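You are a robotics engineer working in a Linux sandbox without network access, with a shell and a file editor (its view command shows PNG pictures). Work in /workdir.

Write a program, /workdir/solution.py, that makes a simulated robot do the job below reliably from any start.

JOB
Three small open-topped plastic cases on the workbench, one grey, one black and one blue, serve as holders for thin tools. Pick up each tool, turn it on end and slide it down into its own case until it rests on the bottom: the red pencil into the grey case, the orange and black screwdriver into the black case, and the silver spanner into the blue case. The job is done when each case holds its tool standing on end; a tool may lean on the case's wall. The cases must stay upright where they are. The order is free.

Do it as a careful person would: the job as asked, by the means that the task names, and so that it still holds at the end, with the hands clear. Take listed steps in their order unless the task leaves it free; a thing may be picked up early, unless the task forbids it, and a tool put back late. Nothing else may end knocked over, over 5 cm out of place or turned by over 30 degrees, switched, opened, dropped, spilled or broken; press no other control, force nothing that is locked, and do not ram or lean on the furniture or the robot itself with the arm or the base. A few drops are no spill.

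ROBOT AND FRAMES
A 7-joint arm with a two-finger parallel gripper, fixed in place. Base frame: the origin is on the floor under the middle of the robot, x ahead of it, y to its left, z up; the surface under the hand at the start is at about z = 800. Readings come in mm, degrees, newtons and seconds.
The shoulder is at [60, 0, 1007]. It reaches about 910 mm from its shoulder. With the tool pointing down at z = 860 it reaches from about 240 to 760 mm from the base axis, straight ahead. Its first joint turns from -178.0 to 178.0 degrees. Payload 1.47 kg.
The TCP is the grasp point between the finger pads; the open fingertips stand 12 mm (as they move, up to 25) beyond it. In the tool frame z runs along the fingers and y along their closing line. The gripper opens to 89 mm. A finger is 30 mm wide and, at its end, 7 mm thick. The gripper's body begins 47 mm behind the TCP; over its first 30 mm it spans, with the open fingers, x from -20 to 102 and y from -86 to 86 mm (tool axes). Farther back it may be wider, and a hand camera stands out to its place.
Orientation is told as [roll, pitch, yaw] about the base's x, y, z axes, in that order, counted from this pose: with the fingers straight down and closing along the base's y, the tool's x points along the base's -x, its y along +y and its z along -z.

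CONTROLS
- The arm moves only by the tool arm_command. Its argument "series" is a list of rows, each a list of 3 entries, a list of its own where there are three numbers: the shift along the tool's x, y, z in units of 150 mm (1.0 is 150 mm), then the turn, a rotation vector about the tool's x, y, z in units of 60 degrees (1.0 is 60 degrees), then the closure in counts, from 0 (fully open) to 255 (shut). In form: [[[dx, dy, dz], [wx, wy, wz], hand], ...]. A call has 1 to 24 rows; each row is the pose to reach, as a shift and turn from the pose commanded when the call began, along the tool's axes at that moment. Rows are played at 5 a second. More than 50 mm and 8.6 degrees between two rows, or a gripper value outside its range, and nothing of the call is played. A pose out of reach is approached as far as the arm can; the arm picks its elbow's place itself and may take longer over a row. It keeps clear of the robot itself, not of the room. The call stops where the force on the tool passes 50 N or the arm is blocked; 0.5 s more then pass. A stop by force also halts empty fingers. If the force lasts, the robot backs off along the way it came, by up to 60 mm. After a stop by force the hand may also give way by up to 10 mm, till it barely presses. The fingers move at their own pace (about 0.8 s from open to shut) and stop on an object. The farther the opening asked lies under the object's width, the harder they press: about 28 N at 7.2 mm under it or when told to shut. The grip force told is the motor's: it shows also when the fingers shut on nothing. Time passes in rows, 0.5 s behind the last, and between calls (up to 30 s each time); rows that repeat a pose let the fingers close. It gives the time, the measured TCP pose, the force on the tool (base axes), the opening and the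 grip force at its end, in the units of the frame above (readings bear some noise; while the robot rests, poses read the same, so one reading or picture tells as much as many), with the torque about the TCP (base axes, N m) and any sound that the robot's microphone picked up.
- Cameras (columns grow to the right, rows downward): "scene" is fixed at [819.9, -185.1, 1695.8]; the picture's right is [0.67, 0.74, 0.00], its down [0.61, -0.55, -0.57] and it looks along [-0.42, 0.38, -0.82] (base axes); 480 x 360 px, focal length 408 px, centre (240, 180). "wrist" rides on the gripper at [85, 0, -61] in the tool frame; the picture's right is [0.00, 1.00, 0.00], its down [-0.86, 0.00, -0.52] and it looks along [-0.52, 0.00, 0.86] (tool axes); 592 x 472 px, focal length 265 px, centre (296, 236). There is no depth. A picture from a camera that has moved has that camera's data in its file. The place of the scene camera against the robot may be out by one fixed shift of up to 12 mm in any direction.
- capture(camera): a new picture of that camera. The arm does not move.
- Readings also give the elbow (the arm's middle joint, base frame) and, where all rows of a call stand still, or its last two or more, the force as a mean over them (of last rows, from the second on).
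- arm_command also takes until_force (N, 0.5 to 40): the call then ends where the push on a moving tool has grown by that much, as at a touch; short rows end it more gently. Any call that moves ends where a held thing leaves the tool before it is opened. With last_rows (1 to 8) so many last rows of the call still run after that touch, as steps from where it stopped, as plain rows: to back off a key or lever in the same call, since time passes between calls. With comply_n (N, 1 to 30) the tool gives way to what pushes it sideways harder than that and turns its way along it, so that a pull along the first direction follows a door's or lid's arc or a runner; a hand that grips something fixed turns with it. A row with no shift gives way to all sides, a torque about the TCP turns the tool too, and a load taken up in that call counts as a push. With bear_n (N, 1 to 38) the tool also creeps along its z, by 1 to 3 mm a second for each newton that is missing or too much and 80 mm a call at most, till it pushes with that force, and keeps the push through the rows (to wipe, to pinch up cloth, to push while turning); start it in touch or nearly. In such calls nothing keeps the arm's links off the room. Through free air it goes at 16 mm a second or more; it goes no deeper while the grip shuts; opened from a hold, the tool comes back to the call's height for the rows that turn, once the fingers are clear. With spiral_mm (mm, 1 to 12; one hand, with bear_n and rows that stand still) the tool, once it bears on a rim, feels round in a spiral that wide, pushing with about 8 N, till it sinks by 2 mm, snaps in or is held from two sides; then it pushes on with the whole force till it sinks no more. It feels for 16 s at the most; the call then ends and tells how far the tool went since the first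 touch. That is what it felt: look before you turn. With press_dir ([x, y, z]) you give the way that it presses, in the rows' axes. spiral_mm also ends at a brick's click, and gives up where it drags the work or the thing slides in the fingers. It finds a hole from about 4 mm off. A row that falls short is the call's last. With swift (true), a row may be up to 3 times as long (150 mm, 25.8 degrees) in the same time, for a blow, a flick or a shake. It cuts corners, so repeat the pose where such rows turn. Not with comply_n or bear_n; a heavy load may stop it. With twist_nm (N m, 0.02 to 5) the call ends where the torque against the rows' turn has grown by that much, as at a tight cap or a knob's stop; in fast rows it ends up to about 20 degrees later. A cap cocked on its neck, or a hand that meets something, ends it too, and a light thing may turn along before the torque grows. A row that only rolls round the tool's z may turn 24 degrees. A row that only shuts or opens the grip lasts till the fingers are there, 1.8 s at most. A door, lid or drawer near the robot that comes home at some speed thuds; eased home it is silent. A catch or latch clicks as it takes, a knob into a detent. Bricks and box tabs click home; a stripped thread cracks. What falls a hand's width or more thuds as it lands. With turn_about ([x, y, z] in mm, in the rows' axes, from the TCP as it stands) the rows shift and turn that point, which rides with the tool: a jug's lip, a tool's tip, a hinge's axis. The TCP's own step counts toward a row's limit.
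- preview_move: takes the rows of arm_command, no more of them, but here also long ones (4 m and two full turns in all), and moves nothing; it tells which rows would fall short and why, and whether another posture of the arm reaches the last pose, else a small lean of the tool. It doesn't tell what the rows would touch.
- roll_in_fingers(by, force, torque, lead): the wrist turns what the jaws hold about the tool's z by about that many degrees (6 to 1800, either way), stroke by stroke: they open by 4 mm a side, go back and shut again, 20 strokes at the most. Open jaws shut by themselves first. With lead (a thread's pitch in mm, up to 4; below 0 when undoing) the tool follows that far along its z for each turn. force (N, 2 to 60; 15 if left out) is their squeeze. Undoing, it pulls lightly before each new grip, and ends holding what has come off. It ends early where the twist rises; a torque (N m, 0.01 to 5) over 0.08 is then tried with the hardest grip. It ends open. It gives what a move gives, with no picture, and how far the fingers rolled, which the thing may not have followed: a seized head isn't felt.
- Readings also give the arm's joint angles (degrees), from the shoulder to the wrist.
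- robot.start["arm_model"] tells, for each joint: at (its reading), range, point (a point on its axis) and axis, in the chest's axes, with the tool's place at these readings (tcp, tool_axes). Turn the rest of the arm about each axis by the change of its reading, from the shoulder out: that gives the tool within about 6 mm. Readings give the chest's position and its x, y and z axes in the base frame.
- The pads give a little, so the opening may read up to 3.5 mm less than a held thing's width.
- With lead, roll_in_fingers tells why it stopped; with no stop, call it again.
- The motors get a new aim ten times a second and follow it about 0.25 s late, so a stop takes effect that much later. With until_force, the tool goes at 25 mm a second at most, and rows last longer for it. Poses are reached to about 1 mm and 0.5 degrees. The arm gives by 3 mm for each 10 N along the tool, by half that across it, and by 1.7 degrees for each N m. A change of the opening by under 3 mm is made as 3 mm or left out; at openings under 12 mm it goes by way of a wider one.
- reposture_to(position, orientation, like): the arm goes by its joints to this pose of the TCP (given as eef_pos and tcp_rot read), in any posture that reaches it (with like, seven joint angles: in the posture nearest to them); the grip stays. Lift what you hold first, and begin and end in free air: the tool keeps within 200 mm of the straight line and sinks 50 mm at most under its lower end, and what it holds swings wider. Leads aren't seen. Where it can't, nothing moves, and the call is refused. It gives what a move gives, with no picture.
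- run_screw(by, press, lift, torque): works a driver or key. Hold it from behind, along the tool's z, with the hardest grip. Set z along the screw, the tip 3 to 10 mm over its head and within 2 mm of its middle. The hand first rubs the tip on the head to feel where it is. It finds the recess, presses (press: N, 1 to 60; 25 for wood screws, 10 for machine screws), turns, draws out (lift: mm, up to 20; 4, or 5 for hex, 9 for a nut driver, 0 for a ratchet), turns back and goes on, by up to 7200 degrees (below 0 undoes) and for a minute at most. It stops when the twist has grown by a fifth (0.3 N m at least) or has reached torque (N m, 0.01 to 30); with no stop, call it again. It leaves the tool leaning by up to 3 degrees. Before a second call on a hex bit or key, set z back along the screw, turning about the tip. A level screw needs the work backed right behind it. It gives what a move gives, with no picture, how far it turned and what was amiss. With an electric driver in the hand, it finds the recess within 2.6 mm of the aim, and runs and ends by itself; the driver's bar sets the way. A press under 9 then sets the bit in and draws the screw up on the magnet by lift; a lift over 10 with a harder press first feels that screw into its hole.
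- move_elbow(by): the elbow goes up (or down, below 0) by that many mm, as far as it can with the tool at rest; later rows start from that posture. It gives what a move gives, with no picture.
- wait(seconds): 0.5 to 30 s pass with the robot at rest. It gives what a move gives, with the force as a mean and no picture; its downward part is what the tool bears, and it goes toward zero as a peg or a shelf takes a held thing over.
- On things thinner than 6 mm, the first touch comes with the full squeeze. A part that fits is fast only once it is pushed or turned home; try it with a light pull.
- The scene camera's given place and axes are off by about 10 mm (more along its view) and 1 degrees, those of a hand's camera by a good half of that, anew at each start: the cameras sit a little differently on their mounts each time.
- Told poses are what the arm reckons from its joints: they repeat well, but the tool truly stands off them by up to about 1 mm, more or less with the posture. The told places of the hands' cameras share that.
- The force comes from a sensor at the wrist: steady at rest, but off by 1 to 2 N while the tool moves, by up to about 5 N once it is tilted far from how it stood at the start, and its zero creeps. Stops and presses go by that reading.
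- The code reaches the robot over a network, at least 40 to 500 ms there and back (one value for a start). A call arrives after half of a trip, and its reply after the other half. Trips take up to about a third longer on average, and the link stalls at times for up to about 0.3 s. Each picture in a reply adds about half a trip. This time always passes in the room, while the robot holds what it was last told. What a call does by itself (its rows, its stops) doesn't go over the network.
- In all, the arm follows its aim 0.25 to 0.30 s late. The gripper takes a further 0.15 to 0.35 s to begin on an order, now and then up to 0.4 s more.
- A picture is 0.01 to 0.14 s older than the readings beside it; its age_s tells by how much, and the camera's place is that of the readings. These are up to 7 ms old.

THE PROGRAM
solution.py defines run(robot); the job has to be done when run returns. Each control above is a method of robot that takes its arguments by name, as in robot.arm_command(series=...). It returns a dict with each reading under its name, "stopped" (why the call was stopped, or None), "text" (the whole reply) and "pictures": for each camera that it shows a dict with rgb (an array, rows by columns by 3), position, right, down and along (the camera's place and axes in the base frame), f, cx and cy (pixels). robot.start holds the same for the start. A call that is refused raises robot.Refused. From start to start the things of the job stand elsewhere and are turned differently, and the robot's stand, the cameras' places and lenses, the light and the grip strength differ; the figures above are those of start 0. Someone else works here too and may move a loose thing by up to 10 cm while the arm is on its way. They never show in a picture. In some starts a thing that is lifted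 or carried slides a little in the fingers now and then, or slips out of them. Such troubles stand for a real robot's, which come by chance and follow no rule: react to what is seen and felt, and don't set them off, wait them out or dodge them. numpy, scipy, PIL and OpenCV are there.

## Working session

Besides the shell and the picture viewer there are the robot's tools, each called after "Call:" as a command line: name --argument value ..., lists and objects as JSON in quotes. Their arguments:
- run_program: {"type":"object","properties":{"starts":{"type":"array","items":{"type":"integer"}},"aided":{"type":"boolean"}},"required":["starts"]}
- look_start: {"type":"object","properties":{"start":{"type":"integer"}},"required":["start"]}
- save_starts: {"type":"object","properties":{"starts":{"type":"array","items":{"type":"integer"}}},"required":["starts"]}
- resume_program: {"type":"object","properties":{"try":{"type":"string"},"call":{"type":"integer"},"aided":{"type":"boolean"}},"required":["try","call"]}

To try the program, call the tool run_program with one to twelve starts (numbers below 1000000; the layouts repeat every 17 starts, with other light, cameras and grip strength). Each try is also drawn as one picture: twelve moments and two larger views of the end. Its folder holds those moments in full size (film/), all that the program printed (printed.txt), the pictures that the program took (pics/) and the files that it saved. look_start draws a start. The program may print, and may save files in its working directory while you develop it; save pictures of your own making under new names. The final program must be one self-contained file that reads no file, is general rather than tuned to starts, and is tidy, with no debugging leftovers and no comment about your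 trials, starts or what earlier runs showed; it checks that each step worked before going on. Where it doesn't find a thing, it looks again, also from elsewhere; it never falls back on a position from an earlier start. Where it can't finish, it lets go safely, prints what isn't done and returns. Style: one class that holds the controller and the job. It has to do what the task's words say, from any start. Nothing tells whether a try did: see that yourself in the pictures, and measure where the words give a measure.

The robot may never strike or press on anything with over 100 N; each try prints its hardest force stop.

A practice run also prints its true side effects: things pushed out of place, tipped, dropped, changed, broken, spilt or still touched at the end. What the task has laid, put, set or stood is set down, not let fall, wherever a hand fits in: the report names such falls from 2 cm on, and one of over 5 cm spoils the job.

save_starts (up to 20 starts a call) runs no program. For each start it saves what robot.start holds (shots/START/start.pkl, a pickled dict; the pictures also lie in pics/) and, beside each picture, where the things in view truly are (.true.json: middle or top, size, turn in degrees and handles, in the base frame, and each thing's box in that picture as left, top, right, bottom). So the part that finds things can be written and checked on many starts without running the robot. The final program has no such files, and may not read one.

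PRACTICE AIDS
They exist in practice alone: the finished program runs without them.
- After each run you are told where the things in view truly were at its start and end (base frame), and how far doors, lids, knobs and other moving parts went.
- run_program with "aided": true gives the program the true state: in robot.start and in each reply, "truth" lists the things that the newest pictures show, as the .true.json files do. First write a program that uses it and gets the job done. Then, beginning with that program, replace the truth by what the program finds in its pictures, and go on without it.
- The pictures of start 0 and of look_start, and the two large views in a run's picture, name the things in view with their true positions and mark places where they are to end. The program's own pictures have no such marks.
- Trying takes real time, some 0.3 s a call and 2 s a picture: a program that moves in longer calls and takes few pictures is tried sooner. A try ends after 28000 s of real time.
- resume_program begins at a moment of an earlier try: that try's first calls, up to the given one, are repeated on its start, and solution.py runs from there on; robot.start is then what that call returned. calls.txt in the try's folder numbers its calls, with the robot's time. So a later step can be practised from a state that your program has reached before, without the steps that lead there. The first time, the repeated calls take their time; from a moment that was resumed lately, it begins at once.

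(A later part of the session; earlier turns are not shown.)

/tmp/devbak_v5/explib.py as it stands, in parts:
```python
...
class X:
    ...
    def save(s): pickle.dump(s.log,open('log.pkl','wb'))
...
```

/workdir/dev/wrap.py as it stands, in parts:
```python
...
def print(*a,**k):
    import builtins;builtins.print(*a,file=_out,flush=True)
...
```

View /workdir/runs/020_start221/film.png

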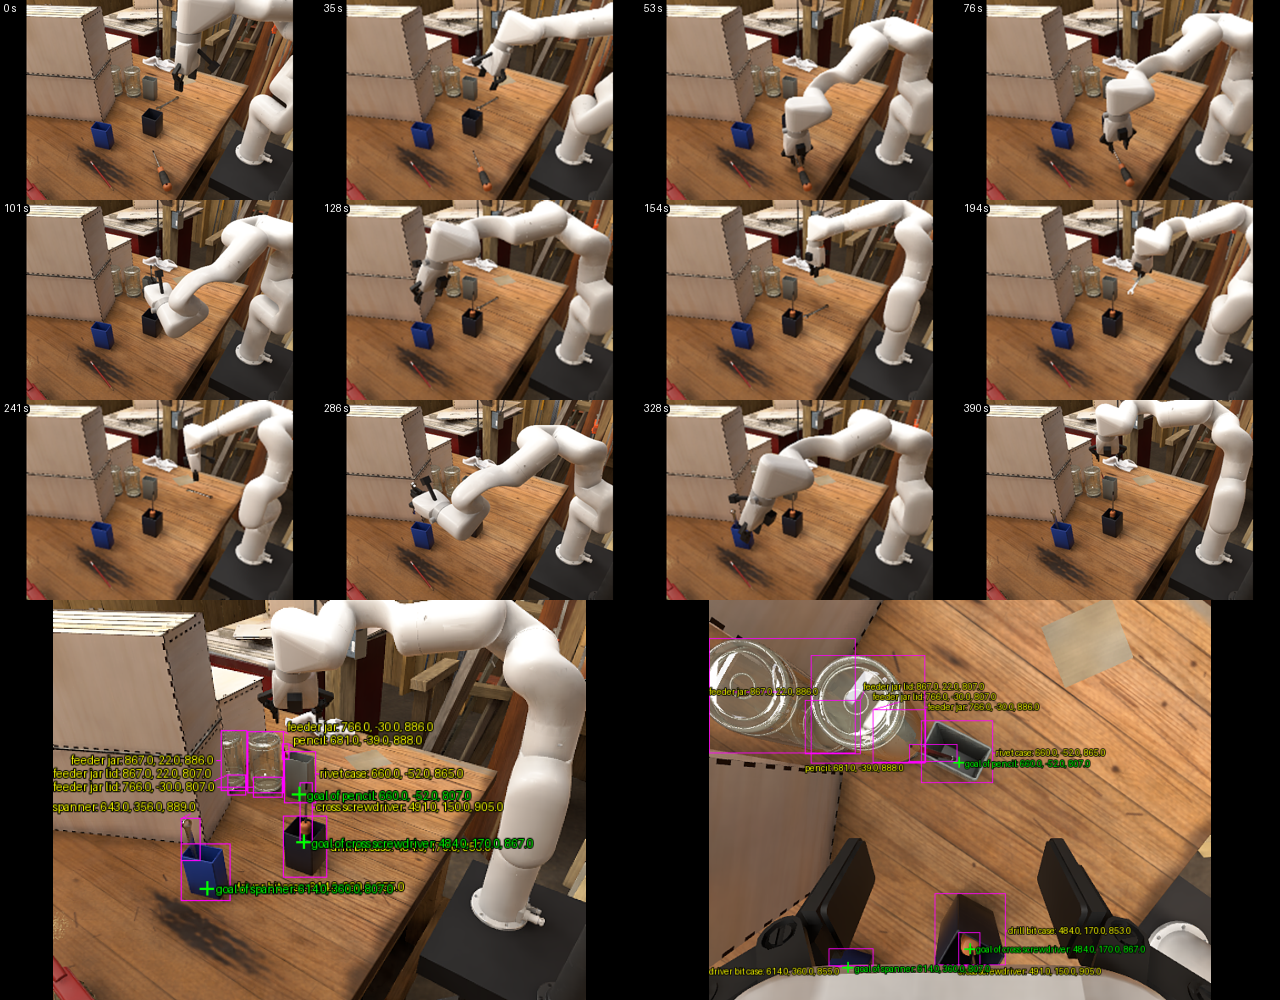

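View /workdir/runs/020_start220/film.png

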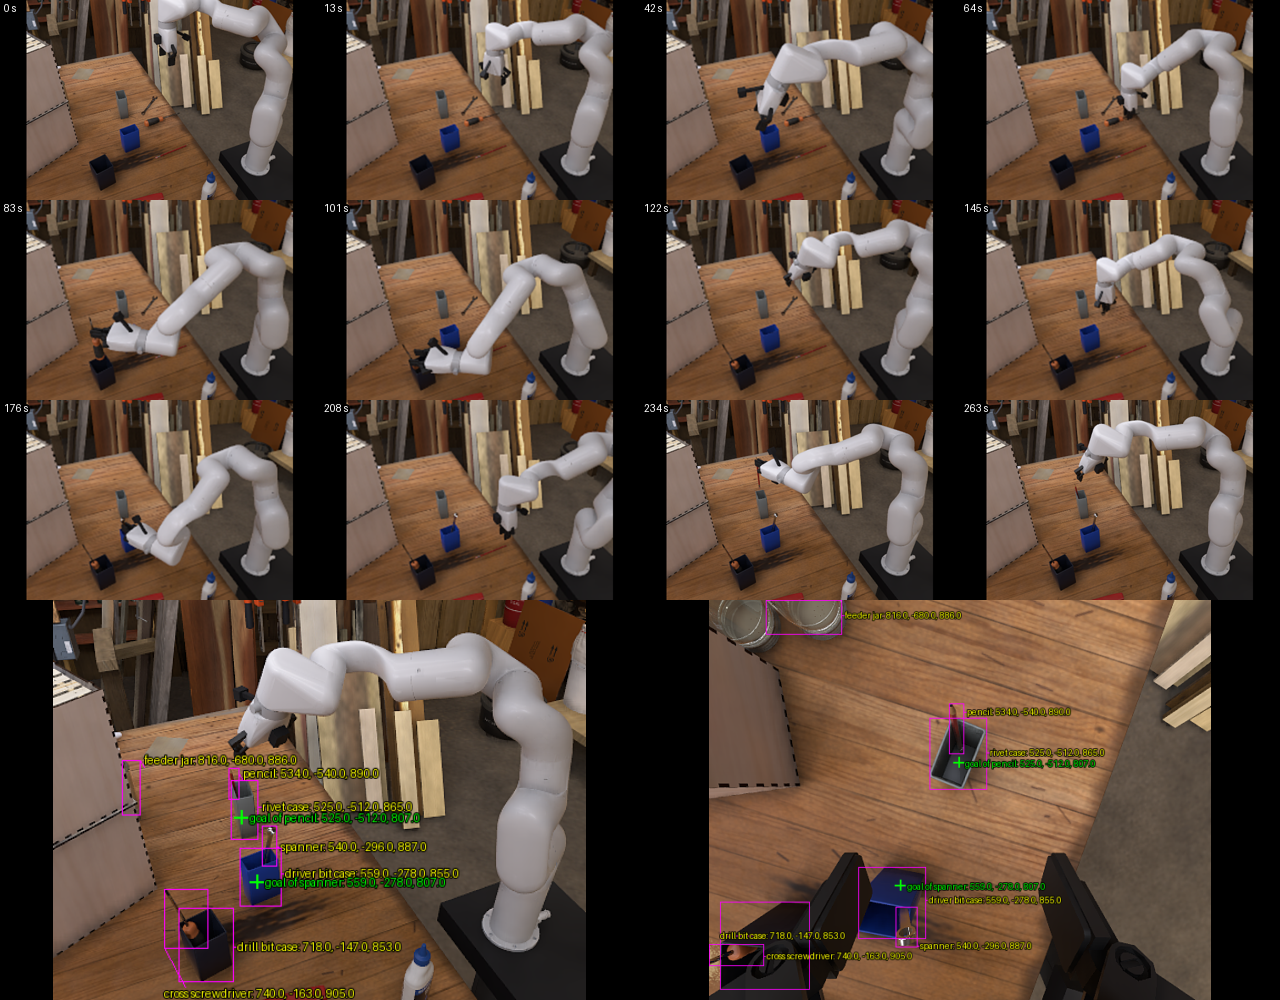

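```bash
cd /workdir; cat runs/019_*/printed.txt runs/020_*/printed.txt | sort | uniq -c; for d in runs/019_* runs/020_*; do n=$(grep -c Setback $d/printed.txt); s=$(grep -c slipped $d/printed.txt); [ $n -gt 0 ] && echo $d setbacks $n slips $s; done; sed -n 760,1140p solution.py
```

```text
      3 Setback with the pencil: it slipped out of the fingers.
      1 Setback with the pencil: the fingers missed it.
      5 Setback with the screwdriver: it is no longer where it lay.
      7 Setback with the screwdriver: it slipped out of the fingers.
      7 Setback with the spanner: it slipped out of the fingers.
      3 Setback with the spanner: the fingers missed it.
     24 The pencil stands in the grey case.
     24 The screwdriver stands in the black case.
     24 The spanner stands in the blue case.
runs/019_start204 setbacks 1 slips 0
runs/019_start205 setbacks 4 slips 3
runs/019_start206 setbacks 1 slips 0
runs/019_start207 setbacks 1 slips 0
runs/019_start209 setbacks 1 slips 0
runs/019_start211 setbacks 6 slips 6
runs/019_start212 setbacks 4 slips 4
runs/020_start221 setbacks 4 slips 3
runs/020_start224 setbacks 1 slips 0
runs/020_start225 setbacks 1 slips 0
runs/020_start226 setbacks 2 slips 1
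            if self.state["stopped"] or "out of reach" in self.state["text"]:
                return False
            if shares[-1] == 1:
                return True

    def set_fingers(self, opening):
        self.opening = opening
        row = [[0, 0, 0], [0, 0, 0], int(round(255 * (1 - opening / FULL_OPENING)))]
        self.state = self.robot.arm_command(series=[row] * 3)

    def hop(self, posture):
        """Go by the joints to a nearby posture; False if the robot refuses or is stopped."""
        tcp, frame = (a[0] for a in self.forward(posture)[:2])
        with warnings.catch_warnings():
            warnings.simplefilter("ignore")
            angles = Rotation.from_matrix(frame @ HAND_DOWN).as_euler("xyz", degrees=True)
        try:
            self.state = self.robot.reposture_to(position=tcp.tolist(), orientation=angles.tolist(),
                                                 like=posture.tolist())
        except self.robot.Refused:
            return False
        self.check_grip()
        return not self.state["stopped"]

    def gripping(self):
        return self.held is not None and self.spread > 2.5

    def check_grip(self):
        require(self.held is None or self.gripping(), "it slipped out of the fingers")

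    # ------------------------------------------------------------ kinematics

    def forward(self, postures):
        """TCP, tool axes, joint pivots and joint axes for each posture."""
        angles = np.radians(np.atleast_2d(postures) - self.home)
        rotation, shift = np.tile(np.eye(3), (len(angles), 1, 1)), np.zeros((len(angles), 3))
        pivots, axes = [], []
        for angle, pivot, axis in zip(angles.T, self.pivots, self.axes):
            pivots.append(rotation @ pivot + shift)
            axes.append(rotation @ axis)
            cross, angle = np.cross(np.eye(3), axis), angle[:, None, None]
            rotation = rotation @ (np.eye(3) + np.sin(angle) * cross + (1 - np.cos(angle)) * (cross @ cross))
            shift = pivots[-1] - rotation @ pivot
        return (rotation @ self.home_tcp + shift, rotation @ self.home_frame,
                np.stack(pivots, 1), np.stack(axes, 1))

    def inverse(self, positions, frames, seeds, rounds=25):
        """Postures near the seeds that reach the poses, and which of them do."""
        postures = np.array(np.atleast_2d(seeds), float)
        for _ in range(rounds):
            tcp, frame, pivots, axes = self.forward(postures)
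            twist = Rotation.from_matrix(frames @ frame.transpose(0, 2, 1)).as_rotvec()
            error = np.hstack([(positions - tcp) / 300, twist])
            jacobian = np.concatenate([np.cross(axes, tcp[:, None] - pivots) / 300, axes], 2)
            normal = jacobian.transpose(0, 2, 1) @ jacobian + 1e-3 * np.eye(6)
            change = np.degrees(jacobian @ np.linalg.solve(normal, error[..., None]))[..., 0]
            change /= np.maximum(1, np.abs(change).max(1, keepdims=True) / 30)
            postures = np.clip(postures + change, self.limits[:, 0] + 3, self.limits[:, 1] - 3)
        return postures, np.linalg.norm(error, axis=1) < 3e-3

    def postures_for(self, positions, frames, tries):
        """Elbow-up postures for a list of poses, with the index of the pose that each reaches."""
        index = np.repeat(np.arange(len(positions)), tries)
        positions, frames = np.array(positions)[index], np.array(frames)[index]
        wrists = positions - frames[:, :, 2] * 247 - self.shoulder
        seeds = self.random.uniform([-25, -10, -35, 60, -140, 40, -160], [25, 45, 35, 130, 140, 100, 160],
                                    (len(index), 7))
        seeds[:, 0] += bearing(wrists.T) - 0.7 * seeds[:, 2]
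        seeds[:, 4] *= np.clip(1.2 + frames[:, 2, 2], 0, 1)
        postures, reached = self.inverse(positions, frames, seeds)
        reached &= (postures[:, 5] > 10) & (np.abs(postures[:, 2]) < 95) & (np.abs(postures[:, 0]) < 150)
        return postures[reached], index[reached]

    def awkwardness(self, postures):
        """Cost of postures near a joint's end, a straight elbow or wrist, or with a low elbow."""
        margin = np.minimum(postures - self.limits[:, 0], self.limits[:, 1] - postures)
        margin[:, 3] = np.minimum(margin[:, 3] + 12, postures[:, 3] - 22)
        margin[:, 5] = np.minimum(margin[:, 5], postures[:, 5])
        elbow = self.forward(postures)[2][:, 3]
        margin[:, 1] = np.minimum(margin[:, 1], postures[:, 1] + 55)
        return (4 * shortfall(margin, 28).sum(1) + (postures[:, 2] / 110) ** 2
                + shortfall(elbow[:, 2] - self.shoulder[2], 120))

    # ------------------------------------------------------------ keeping clear

    def obstacles(self, without=(), filled=None):
        """Known things as boxes (place, size, top); a filled case counts with its tool."""
        filled = self.filled if filled is None else filled
        boxes = []
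        for name, case in CASE_OF.items():
            tool = TOOLS[name]
            if case in self.cases and case not in without:
                size = np.array(CASES[case])
                boxes.append((self.cases[case], size, BENCH + size[2]))
                if name in filled:
                    boxes.append((self.cases[case], size + 0.2 * tool["length"],
                                  BENCH + CASE_FLOOR + tool["length"]))
            if name in self.tools and name not in filled and name not in without:
                boxes.append((self.tools[name], (tool["length"], tool["width"]), BENCH + tool["height"]))
        return boxes

    def held_spheres(self):
        if self.held is None:
            return np.zeros((0, 4))
        return np.column_stack([np.linspace(*held_ends(*self.held), 8),
                                np.full(8, TOOLS[self.held[0]]["width"] / 2 + 5)])

    def clearances(self, postures, boxes, opening, carrying=True):
        """Least gap of each posture to the boxes, the bench and the robot, and to unknown ground."""
        tcp, frame, pivots, axes = self.forward(postures)
        fingers = finger_spheres(opening)
        local = np.vstack([fingers, HAND_SPHERES] + [self.held_spheres()] * carrying)
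        forearm = pivots[:, 4, None] - axes[:, 4, None] * np.arange(0, 343, 85)[:, None]
        centres = np.concatenate([tcp[:, None] + local[:, :3] @ frame.transpose(0, 2, 1),
                                  forearm, pivots[:, 3, None]], 1)
        radii = np.concatenate([local[:, 3], [62] * 5, [85]])
        gaps = np.linalg.norm(centres[..., :2] - MAST, axis=-1) - 35
        for box in boxes:
            gaps = np.minimum(gaps, box_distance(centres, *box))
        beyond_fingers, hand = slice(len(fingers), None), slice(0, len(local) + 1)
        gaps[:, beyond_fingers] = np.minimum(gaps[:, beyond_fingers], centres[:, beyond_fingers, 2] - BENCH)
        trunk = box_distance(centres[:, hand], (*self.shoulder[:2], 0), (0, 0), self.shoulder[2]) - 85
        gaps[:, hand] = np.minimum(gaps[:, hand], trunk)
        return (gaps - radii).min(1), (self.free_ground(centres) - radii).min(1)

    def free_ground(self, points):
        """Level distance of points from ground that is not known to be free of tall things."""
        cells = (points[..., :2] - MAP_ORIGIN) / MAP_CELL
        low = ndimage.map_coordinates(self.room, [cells[..., 1], cells[..., 0]], order=1, mode="nearest")
        high = np.minimum(points[..., 2] - BENCH + 280, 600)
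        return np.maximum(low, high - np.linalg.norm(points[..., :2] - self.shoulder[:2], axis=-1))

    def survey_room(self):
        """Note the patch of bench on which the things stand, and the free ground from there to the robot."""
        things = [footprint(place, size) for place, size, _ in self.obstacles(filled=())]
        if things:
            self.patch = cv2.convexHull(np.float32(np.vstack([self.patch, *things])))[:, 0]
        corners = [self.shoulder[:2] + 390 * heading(np.arange(0.0, 360, 20))[:, :2]]
        corners += [footprint(place, np.add(size[:2], 60)) for place, size, _ in self.obstacles(filled=())]
        corners.append(self.home_tcp[:2] + 130 * heading(np.arange(0.0, 360, 45))[:, :2])
        outline = cv2.convexHull(np.int32((np.vstack(corners) - MAP_ORIGIN) / MAP_CELL))
        free = cv2.fillConvexPoly(np.zeros(MAP_SHAPE, np.uint8), outline, 1) > 0
        self.room = MAP_CELL * (ndimage.distance_transform_edt(free) - ndimage.distance_transform_edt(~free))

    def risk(self, postures, boxes, opening, wanted, carrying=True, least=2):
        """Cost of postures that come nearer than wanted to anything."""
        gap, ground = self.clearances(postures, boxes, opening, carrying)
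        return (8 * shortfall(gap, wanted) + 8 * shortfall(gap, wanted / 3) + BLOCKED * (gap < least)
                + np.minimum(3 * shortfall(ground + 10, 40), 100))

    def drop_cost(self, postures):
        """Cost of carrying a tool high, over the other things, or away from the patch where they stand."""
        tcp, frame = self.forward(postures)[:2]
        points = tcp[:, None] + self.held_spheres()[:, :3] @ frame.transpose(0, 2, 1)
        height = np.maximum(points[..., 2].mean(1) - BENCH, 100)
        scatter = 30 + 0.25 * height + 0.5 * np.ptp(points[..., 2], axis=1)
        gaps = np.array([box_distance(points * [1, 1, 0], *box).min(1) for box in self.obstacles(filled=())])
        return (height / 100 * np.exp(-(np.maximum(gaps, 0) / scatter) ** 2).sum(0) + (height / 220) ** 2
                + (np.maximum(outline_distance(points.mean(1), self.patch) + scatter - 40, 0) / 70) ** 2)

    def way_costs(self, stops, goal, samples):
        """Cost of going by the joints to the goal over each list of stops."""
        boxes, ends = self.obstacles(), np.array([self.joints, goal])
        ways = np.concatenate([np.tile(ends[0], (len(stops), 1, 1)), stops, np.tile(ends[1], (len(stops), 1, 1))], 1)
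        legs = np.diff(ways, axis=1)
        paths = ways[:, :-1, None] + legs[:, :, None] * np.linspace(0, 1, samples)[:, None]
        least = min(12, self.clearances(ends, boxes, self.spread)[0].min() - 2)
        risks = self.risk(paths.reshape(-1, 7), boxes, self.spread, 60, least=least).reshape(paths.shape[:3])
        drops = self.drop_cost(paths.reshape(-1, 7)).reshape(risks.shape) if self.held else 0
        rates = 0.3 + np.minimum(risks, 20) + drops
        return (rates.mean(2) * (np.abs(legs) / HOP).max(2)).sum(1) + risks.max((1, 2)) + 0.4 * stops.shape[1]

    def route(self, goal):
        """Cheapest way by the joints to the goal, straight or over stops; with its cost."""
        best = ([], self.way_costs(np.zeros((1, 0, 7)), goal, 80)[0])
        for count in (1, 2) if self.held or best[1] >= BLOCKED else (1,):
            stops = np.linspace(self.joints, goal, count + 2)[None, 1:-1]
            scatter = np.array([12, 12, 10, 12, 20, 15, 35]) + np.abs(goal - self.joints) / (2 + count)
            for _ in range(2 + 2 * count):
                tried = stops[self.random.integers(len(stops), size=70)]
                tried = tried + scatter * self.random.normal(size=tried.shape)
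                tried = np.clip(tried, self.limits[:, 0] + 8, self.limits[:, 1] - 8)
                tried[..., 5] = np.maximum(tried[..., 5], 20)
                stops = np.concatenate([stops, tried])
                stops, scatter = stops[np.argsort(self.way_costs(stops, goal, 9))[:6]], scatter * 0.65
            best = min(best, *zip(stops, self.way_costs(stops, goal, 40)), key=lambda way: way[1])
        return [*best[0], goal], best[1]

    def travel(self, goal):
        """Take the arm to a posture through free air; False if it did not get there."""
        for _ in range(3):
            stops, cost = self.route(goal)
            if cost < BLOCKED and all(self.follow(stop) for stop in stops):
                return True
        return False

    def approach(self, goal):
        """Go to a posture among the things, the last part gently from above if there is little room."""
        position, frame = (a[0] for a in self.forward(goal)[:2])
        above, reached = self.inverse(position + np.arange(0, 121, 20)[:, None] * UP, frame, [goal] * 7, 10)
        index = np.argmax(reached * np.minimum(self.clearances(above, self.obstacles(), self.spread)[0], 30))
        return self.travel(above[index]) and (index == 0 or self.move(position, frame, step=5, until_force=5))

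    def follow(self, goal):
        """Go straight by the joints, in hops short enough for the robot to take as they are."""
        start = self.joints
        count = int((np.abs(goal - start) / HOP).max()) + 1
        for posture in np.linspace(start, goal, count + 1)[1:]:
            # The first and third joints can stand in for each other, so only the others have to agree.
            if not self.hop(posture) or np.delete(np.abs(self.joints - posture), [0, 2]).max() > 25:
                return False
        return True

    def rise(self, height):
        """Lift the hand straight up by this much, or by as much of it as the arm does easily."""
        heights = np.linspace(height, 0, 9)
        postures, reached = self.inverse(self.position + heights[:, None] * UP, self.frame, [self.joints] * 9, 10)
        easy = self.awkwardness(postures) < self.awkwardness(self.joints[None])[0] + 2
        return self.move(self.position + UP * heights[np.argmax(reached & easy)], step=20)

    # ------------------------------------------------------------ planning

    def tool_gap(self, name, places, boxes):
        """Least gap to the boxes of a tool that lies at each place."""
        points = tool_axis(name, places)
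        gaps = [box_distance(points, *box).min(-1) for box in boxes]
        return np.min(gaps + [np.full(points.shape[:-2], 300)], 0) - TOOLS[name]["width"] / 2

    def grip_pose(self, name, grip, place, seat):
        """Pose of the hand with a tool that lies at this place, its camera towards the end that stays up."""
        frame = hand_frame(place[2] + grip["skew"] + 90 * (1 + grip["down"]),
                           TOOLS[name]["dip"] * grip["down"] - seat[2])
        point = np.array([*place[:2], BENCH + TOOLS[name]["axis_z"]])
        point += grip["at"] * (heading(place[2]) - UP * np.sin(np.radians(TOOLS[name]["dip"])))
        middle, axes = (a[0] for a in held_poses(grip, seat[None]))
        return point - frame @ (middle + grip["at"] * axes[:, 0]), frame

    def plan_reach(self, pose, opening, boxes, tries):
        """Best posture from which the hand comes straight down to a pose on the bench, and its cost."""
        low, _ = self.postures_for([pose[0]], [pose[1]], tries)
        if not len(low):
            return None, 2 * BLOCKED
        high, reached = self.inverse(pose[0] + UP * HOVER, pose[1], low, 8)
        costs = (self.awkwardness(low) + self.awkwardness(high) + BLOCKED * ~reached
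                 + np.maximum(*(self.risk(q, boxes, opening, 25, False, 4) for q in (low, high)))
                 + np.abs(high - self.joints).max(1) / 1000)
        return high[np.argmin(costs)], costs.min()

    def plan_pick(self, name, grips, filled=None, further=lambda grip: 0):
        """Cheapest of these ways to take a tool from the bench, counting the further cost of each."""
        place, boxes = self.tools[name], self.obstacles([name], filled)
        best = dict(cost=BLOCKED)
        for grip in sorted(grips, key=lambda grip: grip["cost"]):
            if grip["cost"] >= best["cost"]:
                break
            turned = place + (heading(place[2]) - heading(place[2] + grip["skew"])) * grip["at"] + UP * grip["skew"]
            if grip["skew"] and self.tool_gap(name, turned, boxes) < 5:
                continue
            skew = np.radians(grip["skew"])
            opening = (grip["width"] + FINGER_WIDTH * abs(np.sin(skew))) / np.cos(skew) + SPARE_OPENING
            pose = self.grip_pose(name, grip, place, first_seat(name, grip))
            posture, cost = self.plan_reach(pose, opening, boxes, 30)
            cost += grip["cost"]
            if cost < best["cost"]:
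                cost += further(grip)
            if cost < best["cost"]:
                best = dict(grip=grip, opening=opening, posture=posture, cost=cost)
        return best

    def plan_lay_down(self):
        """A free place among the things for the held tool, and a posture over it."""
        name, grip, seat = self.held
        boxes = self.obstacles([name])
        places = [*self.patch.mean(0), 0] + lattice((240, 30), (240, 30), (165, 15))
        points = tool_axis(name, places)
        reach = np.linalg.norm(points[..., :2] - self.shoulder[:2], axis=-1).max(1)
        costs = (12 * shortfall(self.tool_gap(name, places, [box for box in boxes if box[2] > BENCH + 50]), 130)
                 + 12 * shortfall(self.tool_gap(name, places, boxes), 45)
                 + (np.maximum(outline_distance(points, self.patch).max(1) + 10, 0) / 25) ** 2
                 + (np.maximum(reach - 640, 0) / 25) ** 2
                 + np.linalg.norm(places[:, :2] - self.position[:2], axis=1) / 300
                 + np.abs(wrap(places[:, 2] + 90 * (1 + grip["down"]) - bearing(self.frame[:, 1]) - 90)) / 90)
        plans = []
        for index in np.argsort(costs)[:60:4]:
            pose = self.grip_pose(name, grip, places[index], seat)
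            posture, cost = self.plan_reach(pose, self.spread + SPARE_OPENING, boxes, 20)
            plans.append(dict(place=places[index], posture=posture, cost=cost + costs[index]))
        return min(plans, key=lambda plan: plan["cost"])

    def upright_pose(self, name, grip, seat, azimuth, height):
        """Pose of the hand that holds a tool upright, its foot at this height in the middle of its case."""
        frame = hand_frame(azimuth, 90 - seat[2])
        foot = np.array([*self.cases[CASE_OF[name]][:2], BENCH + height])
        return foot - frame @ held_ends(name, grip, seat)[0], frame

    def play(self, name, grip, azimuth):
        """How far an upright tool can move from the middle of its case along each of the case's axes."""
        case = CASE_OF[name]
        flat, radius = grip["section"]
        spans = flat * np.abs(heading(azimuth + 90 - self.cases[case][2])[:2]) + radius
        return np.array(CASES[case][:2]) / 2 - CASE_WALL - spans

    def resting_pose(self, name, grip, seat, azimuth):
        """Pose of the hand with the tool on its case's floor, leaning into the corner away from the hand."""
        case = CASE_OF[name]
        axes = heading(self.cases[case][2] + np.array([0, 90]))
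        axes *= np.where(axes @ heading(azimuth) < 0, -1, 1)[:, None]
        reach = np.maximum(self.play(name, grip, azimuth) - 2, 0)
        slant = np.minimum(np.radians(LEAN) * CASES[case][2] / np.sqrt(2), 2 * reach)
        position, frame = self.upright_pose(name, grip, seat, azimuth, CASE_FLOOR)
        foot = held_ends(name, grip, seat)[0]
        leaning = turn(np.degrees(np.cross(UP, slant @ axes) / CASES[case][2])) @ frame
        return position + (reach - slant) @ axes + (frame - leaning) @ foot, leaning

    def plan_insertion(self, name, grip, seat, filled=None):
        """Best side from which to lower a held tool into its case."""
        case = CASE_OF[name]
        boxes = self.obstacles([name, case], filled)
        sides = np.arange(-75, 76, 7.5)
        azimuths = bearing(self.cases[case][:2] - self.shoulder[:2]) + sides
        resting = [self.resting_pose(name, grip, seat, a) for a in azimuths]
        low, index = self.postures_for(*zip(*resting), 16)
        if not len(low):
            return dict(cost=BLOCKED)
        positions, frames = (np.array(part)[index] for part in zip(*resting))
        back, leaves = self.inverse(positions - RETREAT * heading(azimuths[index]), frames, low, 8)
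        over = [self.upright_pose(name, grip, seat, a, CASES[case][2] + ABOVE_RIM) for a in azimuths]
        high, rises = self.inverse(*(np.array(part)[index] for part in zip(*over)), low, 8)
        play = np.array([self.play(name, grip, a).min() for a in azimuths])
        costs = (self.awkwardness(low) + self.awkwardness(high) + BLOCKED * ~(rises & leaves)
                 + 6 * shortfall(play[index], 14) + (sides[index] / 90) ** 2
                 + np.max([self.risk(postures, boxes, grip["width"] + 35, 35, False, -2 if self.held else 2)
                           for postures in (low, high, back)], 0))
        own_case = (self.cases[case], CASES[case], BENCH + CASES[case][2])
        to_rim, _ = self.clearances(low, [own_case], grip["width"], False)
        costs += 8 * shortfall(to_rim + 8, 8) + BLOCKED * (to_rim < -11)
        costs += np.abs(high - self.joints).max(1) / (100 if self.held else 1000)
        best = np.argmin(costs)
        return dict(azimuth=azimuths[index[best]], posture=high[best], cost=costs[best])

    def plan_tool(self, name, filled=None):
        """The pick that is cheapest together with the insertion that follows it."""
        return self.plan_pick(name, ways_to_grip(name), filled,
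                              lambda grip: self.plan_insertion(name, grip, first_seat(name, grip), filled)["cost"])

    def next_tool(self, names):
        """The tool to begin with so that filled cases are least in the way of the others."""
        @functools.lru_cache(None)
        def cost(name, before):
            return self.plan_tool(name, self.filled | before)["cost"] + TOOLS[name]["heft"] * len(before)

        known = [name for name in names if name in self.tools and CASE_OF[name] in self.cases]
        if len(known) < 2:
            return (known or names)[0]
        return min(itertools.permutations(known),
                   key=lambda order: sum(cost(n, frozenset(order[:i])) * 0.95 ** i for i, n in enumerate(order)))[0]

    def plan_view(self, target, unlike):
        """Postures, best first, from which the wrist camera sees the target from a new side."""
        outward = bearing(target - self.shoulder)
        poses, costs = [], []
        for side, slant, distance, roll in itertools.product(
                (-50, -25, 0, 25, 50), (8, 22, 36, 50), (260, 320, 400), (0, 180, 90, -90)):
            sight = heading(outward + side) * np.sin(np.radians(slant)) - UP * np.cos(np.radians(slant))
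            right = heading(outward + side - 90)
            camera = np.column_stack([right, np.cross(sight, right), sight]) @ turn([0, 0, roll])
            frame = camera @ turn([-24 if self.held else -12, 0, 0]) @ self.mount_frame.T
            poses.append((target - sight * distance - frame @ self.mount_place, frame))
            sameness = sum(shortfall(np.linalg.norm(sight - (target - eye) / np.linalg.norm(target - eye)), 0.6)
                           for eye in unlike)
            costs.append((slant / 45) ** 2 + distance / 250 + 4 * sameness)
        postures, index = self.postures_for(*zip(*poses), 3)
        if not len(postures):
            return []
        tcp = self.forward(postures)[0]
        costs = (np.array(costs)[index] + self.awkwardness(postures) + 5 * shortfall(tcp[:, 2] - BENCH, 200)
                 + self.risk(postures, self.obstacles(filled=CASE_OF), self.spread, 70)
                 + np.abs(postures - self.joints).max(1) / 150)
        if self.held:
            costs += self.drop_cost(postures)
        order = np.argsort(costs)[:30:6]
```

```bash
cd /workdir; sed -n 1140,1531p solution.py
```

```text
        order = np.argsort(costs)[:30:6]
        return postures[order[costs[order] < BLOCKED]]

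    # ------------------------------------------------------------ looking

    def wrist_view(self, picture=None):
        """A view of the wrist camera, by default a new one."""
        picture = picture or self.robot.capture(camera="wrist")["pictures"]["wrist"]
        view = remounted(make_view(picture), self.mount_error)
        view["hand"] = (self.position, self.frame, self.spread)
        hide_hand(view)
        return view

    def scene_view(self):
        view = make_view(self.robot.capture(camera="scene")["pictures"]["scene"])
        return studied(dict(view, place=view["place"] + self.scene_shift))

    def look_at(self, target, unlike):
        """Go where the wrist camera has the target close before it; its view, or None if out of reach."""
        for posture in self.plan_view(target, [view["place"] for view in unlike]):
            if self.travel(posture):
                return dict(studied(self.wrist_view()), posture=posture)
        return None

    def sweep(self, stations):
        """Views of the bench from stations high round the robot."""
        views = []
        for angle, radius, height, roll, tilt in stations:
            azimuth = self.outward + angle
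            position = np.array([*self.shoulder[:2], BENCH + height]) + radius * heading(azimuth)
            postures, _ = self.postures_for([position], [hand_frame(azimuth + roll, tilt)], 30)
            if len(postures):
                costs = (self.awkwardness(postures) + np.abs(postures - self.joints).max(1) / 300
                         + self.risk(postures, self.obstacles(), self.spread, 60))
                if self.travel(postures[np.argmin(costs)]):
                    views.append(self.wrist_view())
        return views

    def face_the_cases(self):
        """Note the way in which the scene camera shows the cases."""
        scene = self.scene_view()
        fits = [find_case(name, [scene], self.middle, 650)[0] for name in CASES]
        spots = [place[:2] for place, score in fits if score > CASE_SEEN + 0.05]
        if spots:
            self.outward = bearing(np.mean(spots, 0) - self.shoulder[:2])

    def survey(self):
        """Calibrate the wrist camera on a sweep over the bench and find the things in its views."""
        self.set_fingers(FULL_OPENING)
        self.face_the_cases()
        views = [self.first_view]
        for stations in SWEEPS:
            views += self.sweep(stations)
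            error, agreeing = calibrate(views) if len(views) > 3 else (None, 0)
            if agreeing > 300:
                break
        require(agreeing > 50, "the wrist camera could not be calibrated")
        self.mount_error = error
        views = [remounted(view, error) for view in views]
        for view in views:
            hide_hand(view)
        views = [studied(view) for view in views]
        for name in CASES:
            place, score = find_case(name, views, self.middle, 650)[0]
            if score > CASE_SEEN + 0.05:
                self.cases[name] = place
        for name in CASE_OF:
            place, score = find_tool(name, views, self.cases, self.middle, 650)[0]
            if score > PATTERN_SEEN:
                self.tools[name] = place
        self.align_scene_camera()
        self.survey_room()
        for names, known, seek in ((CASES, self.cases, self.seek_case), (CASE_OF, self.tools, self.seek_tool)):
            for name in names:
                with contextlib.suppress(*self.setbacks):
                    if name not in known:
                        seek(name)

    def align_scene_camera(self):
        """Shift the scene camera so that it shows the cases where the wrist camera found them."""
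        scene = self.scene_view()
        fits = {name: find_case(name, [scene], place[:2], 60)[0] for name, place in self.cases.items()}
        seen = {name: place * [1, 1, 0] for name, (place, score) in fits.items() if score > CASE_SEEN}
        if seen:
            self.scene_shift = np.median([self.cases[name] * [1, 1, 0] - seen[name] for name in seen], 0)
            self.scene_places = {name: place + self.scene_shift for name, place in seen.items()}

    def hints(self, known, find):
        """Spots worth a close look: the known one, then what the scene camera and new sweeps suggest."""
        if known is not None:
            yield known[:2]
        for stations in (None, *SWEEPS):
            views = [studied(view) for view in self.sweep(stations)] if stations else [self.scene_view()]
            spots = [place[:2] for place, score in (find(views) if views else [])
                     if score > HINT and np.linalg.norm(place[:2] - self.shoulder[:2]) < 950]
            yield from spots[:1]

    def seek_case(self, name):
        """Measure the place of a case from close by; return the view that showed it."""
        for spot in self.hints(self.cases.get(name), lambda views: find_case(name, views, self.middle, 650)):
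            views = []
            while len(views) < 2 and (view := self.look_at(np.array([*spot, BENCH + CASES[name][2]]), views)):
                views.append(view)
                place, score = find_case(name, [view], spot, 130)[0]
                if score > CASE_SEEN:
                    self.cases[name] = place
                    self.survey_room()
                    return view
        raise LookupError(f"the {name} case was not found")

    def spot_tool(self, name, views, spot):
        """Best place near a spot for a tool in these views, and by how much it scores over the least."""
        fits = [(*trace_tool(name, views[-1], place), score)
                for place, score in find_tool(name, views, self.cases, spot, 190) if score > HINT]
        least = TOOLS[name]["seen"]
        place, sharpness, score = max(fits, key=lambda fit: (fit[1] + fit[2] > least, fit[1] + 4 * fit[2]),
                                      default=(None, 0, 0))
        return place, sharpness + score - least

    def seek_tool(self, name):
        """Measure the place of a tool on the bench from close by, and of the others that lie near it."""
        for spot in self.hints(self.tools.get(name),
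                               lambda views: find_tool(name, views, self.cases, self.middle, 650)):
            views = []
            while len(views) < 2 and (view := self.look_at(np.array([*spot, BENCH]), views)):
                views.append(view)
                place, surplus = self.spot_tool(name, views, spot)
                if surplus > 0 and (len(views) > 1 or np.linalg.norm(place[:2] - spot) < 60):
                    self.tools[name] = place
                    for other in CASE_OF.keys() - self.filled - {name}:
                        beside, surplus = self.spot_tool(other, views, place[:2])
                        if surplus > 0.2:
                            self.tools[other] = beside
                    self.survey_room()
                    return
                if surplus > -0.2:
                    spot = place[:2]
                if name == "spanner" and surplus <= 0:
                    place, surplus = self.spot_tool("spanner on edge", views, spot)
                    if surplus > 0:
                        self.tip_over(name, place)
                        raise RuntimeError("it stood on its edge and had to be tipped over")
        self.tools.pop(name, None)
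        raise LookupError("it was not found on the bench")

    def see_seat(self, lying=False):
        """Measure how the held tool sits in the fingers; return how far its foot is from where it was."""
        name, grip, seat = self.held
        view = self.wrist_view()
        view = studied(dict(view, place=(view["place"] - self.position) @ self.frame,
                            axes=self.frame.T @ view["axes"], open=np.ones_like(view["open"])))
        droops = np.array([-8, 8] if lying else [-15, TOOLS[name]["swing"]]) - grip["tilt"]
        seen, score = trace_held(name, grip, view, seat, droops)
        require(score > SEAT_SEEN, "it does not sit in the fingers as it should")
        self.held = (name, grip, seen)
        return np.linalg.norm(held_ends(name, grip, seen)[0] - held_ends(name, grip, seat)[0])

    def case_has_moved(self, name):
        """Whether the scene camera shows the case away from where it last showed it."""
        last = self.scene_places.get(name, self.cases[name])
        place, score = find_case(name, [self.scene_view()], last[:2], 130)[0]
        if score < CASE_SEEN + 0.15:
            return False
        self.scene_places[name] = place
        return np.linalg.norm(place[:2] - last[:2]) > 20

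    def stands_in_case(self, name):
        """Look into the tool's case again from where it was seen empty, and note whether it is filled now."""
        case = CASE_OF[name]
        before, stood = self.empty_case
        self.filled.add(name)
        require(self.travel(before["posture"]), "its case could not be looked into")
        after = studied(self.wrist_view())
        place, score = find_case(case, [after], self.cases[case][:2], 60)[0]
        if score > CASE_SEEN:
            self.cases[case] = place
        else:
            try:
                self.seek_case(case)
            except LookupError:
                self.filled.remove(name)
                raise
        if change_in_case(case, (before, after), (stood, self.cases[case])) < LENGTH_SEEN * TOOLS[name]["width"]:
            self.filled.remove(name)
        elif np.linalg.norm(self.cases[case][:2] - stood[:2]) > 8:
            # A case that has been pushed looks different in any event, so the bench has to be free of the tool.
            self.tools.setdefault(name, stood)
            self.filled.remove(name)
            try:
                self.seek_tool(name)
            except LookupError:
                self.filled.add(name)
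        return name in self.filled

    # ------------------------------------------------------------ the job

    def pick(self, name, plan):
        """Close the fingers on a tool on the bench as planned."""
        if plan["cost"] >= BLOCKED:
            raise LookupError("no way to take it was found")
        grip, planned = plan["grip"], self.tools[name]
        wide = max(plan["opening"], 50)
        roomy = self.clearances(plan["posture"], self.obstacles(), wide)[0][0] > 10
        self.set_fingers(wide if roomy else plan["opening"])
        require(self.approach(plan["posture"]), "the hand did not get over it")
        for _ in range(4):
            place, sharpness = trace_tool(name, studied(self.wrist_view()), self.tools[name])
            require(sharpness > TOOLS[name]["outline"] and np.abs(place - planned).max() < 12,
                    "it is no longer where it lay")
            change, self.tools[name] = place - self.tools[name], place
            if np.abs(change).max() < 3:
                break
            self.state = self.robot.wait(seconds=1)
        seat = first_seat(name, grip)
        position, frame = self.grip_pose(name, grip, place, seat)
        # The fingertips sink as they close: by this much in all, and until they meet the tool.
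        stroke, to_tool = ((finger_tip(opening) - finger_tip(plan["opening"])) * -frame[2, 2]
                           for opening in (grip["width"], plan["opening"] - SPARE_OPENING))
        self.set_fingers(plan["opening"])
        require(self.move(position + 45 * UP, frame, step=15)
                and self.move(position + 8 * UP, frame, step=4, until_force=5), "the way down to it was blocked")
        self.move(position - (stroke + 9) * UP, frame, step=1.5, until_force=2.5)
        require(abs(self.position[2] + stroke + 1.5 - position[2]) < 4.5, "the fingers did not reach the bench")
        self.move(self.position + (to_tool + 0.7) * UP, frame)
        self.set_fingers(0)
        require(abs(self.spread - grip["width"]) < 2 + 0.12 * grip["width"], "the fingers missed it")
        self.held = (name, dict(grip, skew=0), seat)
        del self.tools[name]

    def tip_over(self, name, place):
        """Put the open fingers astride a tool that stands on its edge and push it over to its freer side."""
        self.tools[name] = place
        plan = self.plan_pick(name, [way for way in ways_to_hold(name) if not way["skew"] and abs(way["at"]) < 50])
        require(plan["cost"] < BLOCKED, "it stands on its edge out of reach")
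        position, frame = self.grip_pose(name, plan["grip"], place, first_seat(name, plan["grip"]))
        side = max(frame[:, 1], -frame[:, 1],
                   key=lambda way: self.tool_gap(name, place + 50 * way * [1, 1, 0], self.obstacles([name])))
        self.set_fingers(plan["opening"])
        if self.approach(plan["posture"]) and self.lower(position + 10 * UP, frame):
            self.move(self.position + (plan["opening"] / 2 + 14) * side, step=4, until_force=4)
        self.release()

    def lay_down(self):
        """Lay the held tool down at a free place."""
        name, grip, seat = self.held
        plan = self.plan_lay_down()
        require(plan["cost"] < BLOCKED, "there is no free place for it")
        position, frame = self.grip_pose(name, grip, plan["place"], seat)
        over = self.inverse(position + LIFT * UP, frame, plan["posture"], 8)[0][0]
        require(self.travel(over) and self.move(position + 60 * UP, frame, step=15),
                "it was not brought to a free place")
        self.move(position - 10 * UP, frame, step=3, until_force=5)
        self.release()
        self.tools[name] = plan["place"]

    def release(self):
        """Open the fingers and bring the hand up from among the things."""
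        self.held = None
        self.set_fingers(min(self.spread + 20, FULL_OPENING))
        self.rise(np.clip(BENCH + 200 - self.position[2], 20, 160))
        self.set_fingers(FULL_OPENING)

    def line_up(self):
        """Bring the held tool upright over the middle of its case; return the hand's azimuth."""
        case = CASE_OF[self.held[0]]
        for _ in range(4):
            droop = self.held[2][2]
            plan = self.plan_insertion(*self.held)
            require(plan["cost"] < BLOCKED, "there is no room at its case")
            require(self.travel(plan["posture"]), "it was not brought to its case")
            for _ in range(3):
                pose = self.upright_pose(*self.held, plan["azimuth"], CASES[case][2] + ABOVE_RIM)
                require(self.move(*pose, step=15), "it was not brought over its case")
                steady = self.see_seat() < 8
                if steady or abs(self.held[2][2] - droop) > 10:
                    break
            if self.case_has_moved(case):
                self.seek_case(case)
            elif steady:
                return plan["azimuth"]
        raise RuntimeError("it does not stay put in the fingers")

    def lower(self, position, frame, step=4):
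        """Move down gently; False if something was touched on the way."""
        return self.move(position, frame, step=step, until_force=2)

    def foot_height(self):
        return (self.position + self.frame @ held_ends(*self.held)[0])[2] - BENCH

    def insert(self, azimuth):
        """Slide the tool down until it touches the bottom; if it meets anything else, draw it out again."""
        rim = CASES[CASE_OF[self.held[0]]][2]
        position, frame = self.resting_pose(*self.held, azimuth)
        if self.lower(*self.upright_pose(*self.held, azimuth, rim - 30)) and self.lower(position + 25 * UP, frame):
            if not self.lower(position - 12 * UP, frame, step=2) and self.foot_height() < CASE_FLOOR + 18:
                return True
        self.move(*self.upright_pose(*self.held, azimuth, self.foot_height() + 10), step=8)
        self.move(*self.upright_pose(*self.held, azimuth, rim + ABOVE_RIM), step=12)
        return False

    def let_go(self, azimuth):
        """Leave the tool standing and take the hand away from it, backwards and then up."""
        name, grip, _ = self.held
        self.held = None
        self.filled.add(name)
        self.move(self.position + 1.2 * UP)
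        fingers = finger_spheres(grip["width"] + 35)
        lowest = self.position[2] + (fingers[:, :3] @ self.frame[2] - fingers[:, 3]).min()
        lack = BENCH + CASES[CASE_OF[name]][2] + 2 - lowest
        if lack > 0:
            # Fingers that are level with the rim would take the case along.
            self.set_fingers(self.spread + 9)
            self.move(self.position + (lack + 2) * UP, step=4)
        self.set_fingers(grip["width"] + 35)
        self.move(self.position - RETREAT * heading(azimuth) + 5 * UP, step=10)
        self.move(self.position - 25 * heading(azimuth) + 80 * UP, step=15)
        self.set_fingers(FULL_OPENING)

    def stow(self, name):
        """Put one tool into its case, first shifting it to a free place if it cannot be gripped where it lies."""
        case = CASE_OF[name]
        self.empty_case = (self.seek_case(case), self.cases[case])
        self.seek_tool(name)
        plan = self.plan_tool(name)
        if plan["cost"] >= BLOCKED:
            self.pick(name, self.plan_pick(name, ways_to_hold(name)))
            self.rise(LIFT)
            self.lay_down()
            self.seek_tool(name)
            plan = self.plan_tool(name)
        self.pick(name, plan)
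        require(self.see_seat(lying=True) < 16, "it was gripped at the wrong place")
        self.rise(LIFT)
        self.see_seat()
        for _ in range(3):
            azimuth = self.line_up()
            if self.insert(azimuth):
                self.let_go(azimuth)
                require(self.stands_in_case(name), "it does not stand in its case")
                return
            self.see_seat()
            self.seek_case(case)
        raise RuntimeError("it does not go into its case")

    def recover(self, name):
        """Free the hand after a setback, and note where to look for a tool that has left it."""
        if self.gripping() and self.position[2] > BENCH + 60:
            with contextlib.suppress(*self.setbacks):
                self.lay_down()
                return
        if self.gripping():
            with contextlib.suppress(*self.setbacks):
                self.lower(self.position * [1, 1, 0] + (BENCH + FINGER_REACH) * UP, self.frame)
        held, spot, case = self.held, self.position[:2], self.cases.get(CASE_OF[name])
        self.release()
        if held:
            self.tools[name] = np.array([*spot, 0])
            if np.linalg.norm(spot - case[:2]) < 120:
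                with contextlib.suppress(*self.setbacks):
                    self.stands_in_case(name)

    def attempt(self, name):
        """Stow one tool, beginning anew after each setback unless it is lost or out of reach."""
        for _ in range(ATTEMPTS):
            try:
                self.stow(name)
            except self.setbacks as setback:
                print(f"Setback with the {name}: {setback}.")
                self.recover(name)
                if isinstance(setback, LookupError):
                    return
            if name in self.filled:
                return

    def work(self):
        """Stow the tools, the handiest first, come back to those that gave trouble, and tell how the job stands."""
        try:
            self.survey()
            for _ in range(ROUNDS):
                waiting = [name for name in CASE_OF if name not in self.filled]
                while waiting:
                    name = self.next_tool(waiting)
                    waiting.remove(name)
                    self.attempt(name)
        except self.setbacks as setback:
            print(f"Stopping: {setback}.")
        for name, case in CASE_OF.items():
            print(f"The {name} {'stands' if name in self.filled else 'is NOT'} in the {case} case.")


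def run(robot):
    ToolSorter(robot).work()
```

```bash
cd /workdir; ls runs/020_start221/pics | tail -4; python3 - <<'E'
import glob
from PIL import Image
f=sorted(glob.glob('runs/020_start221/pics/*wrist*.png'))[-1]
im=Image.open(f); print(f, im.size)
im.resize((im.width*2,im.height*2),Image.LANCZOS).save('/tmp/last221.png')
E
md5sum solution.py runs/020_start221/solution.py; grep -nE "open\(|truth|pickle|np\.load|imwrite|\.save\(" solution.py
```

```text
229_scene.json
229_scene.png
242_wrist.json
242_wrist.png
runs/020_start221/pics/242_wrist.png (592, 472)
5177792d955ef187737a8a21ee23a6b6  solution.py
5177792d955ef187737a8a21ee23a6b6  runs/020_start221/solution.py
```

View /tmp/last221.png

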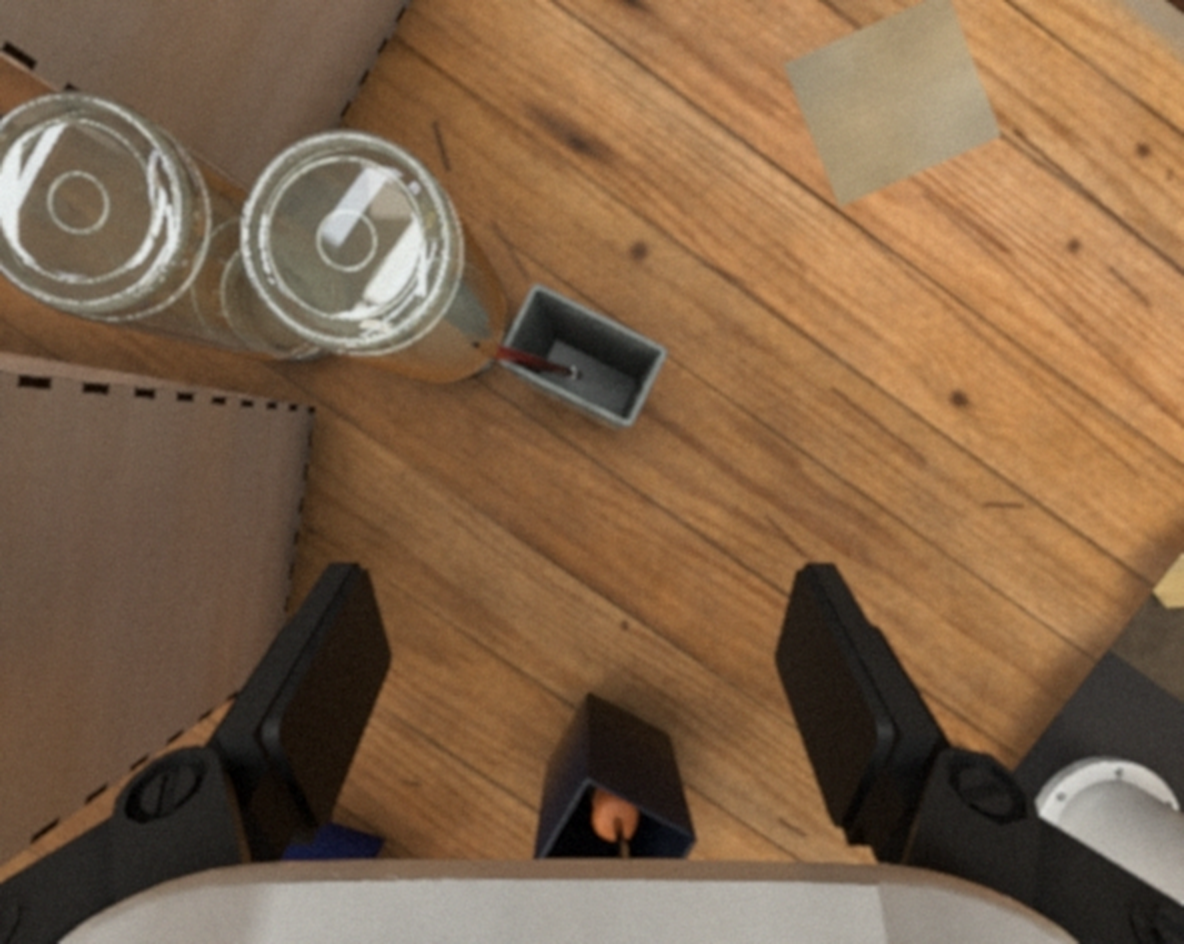

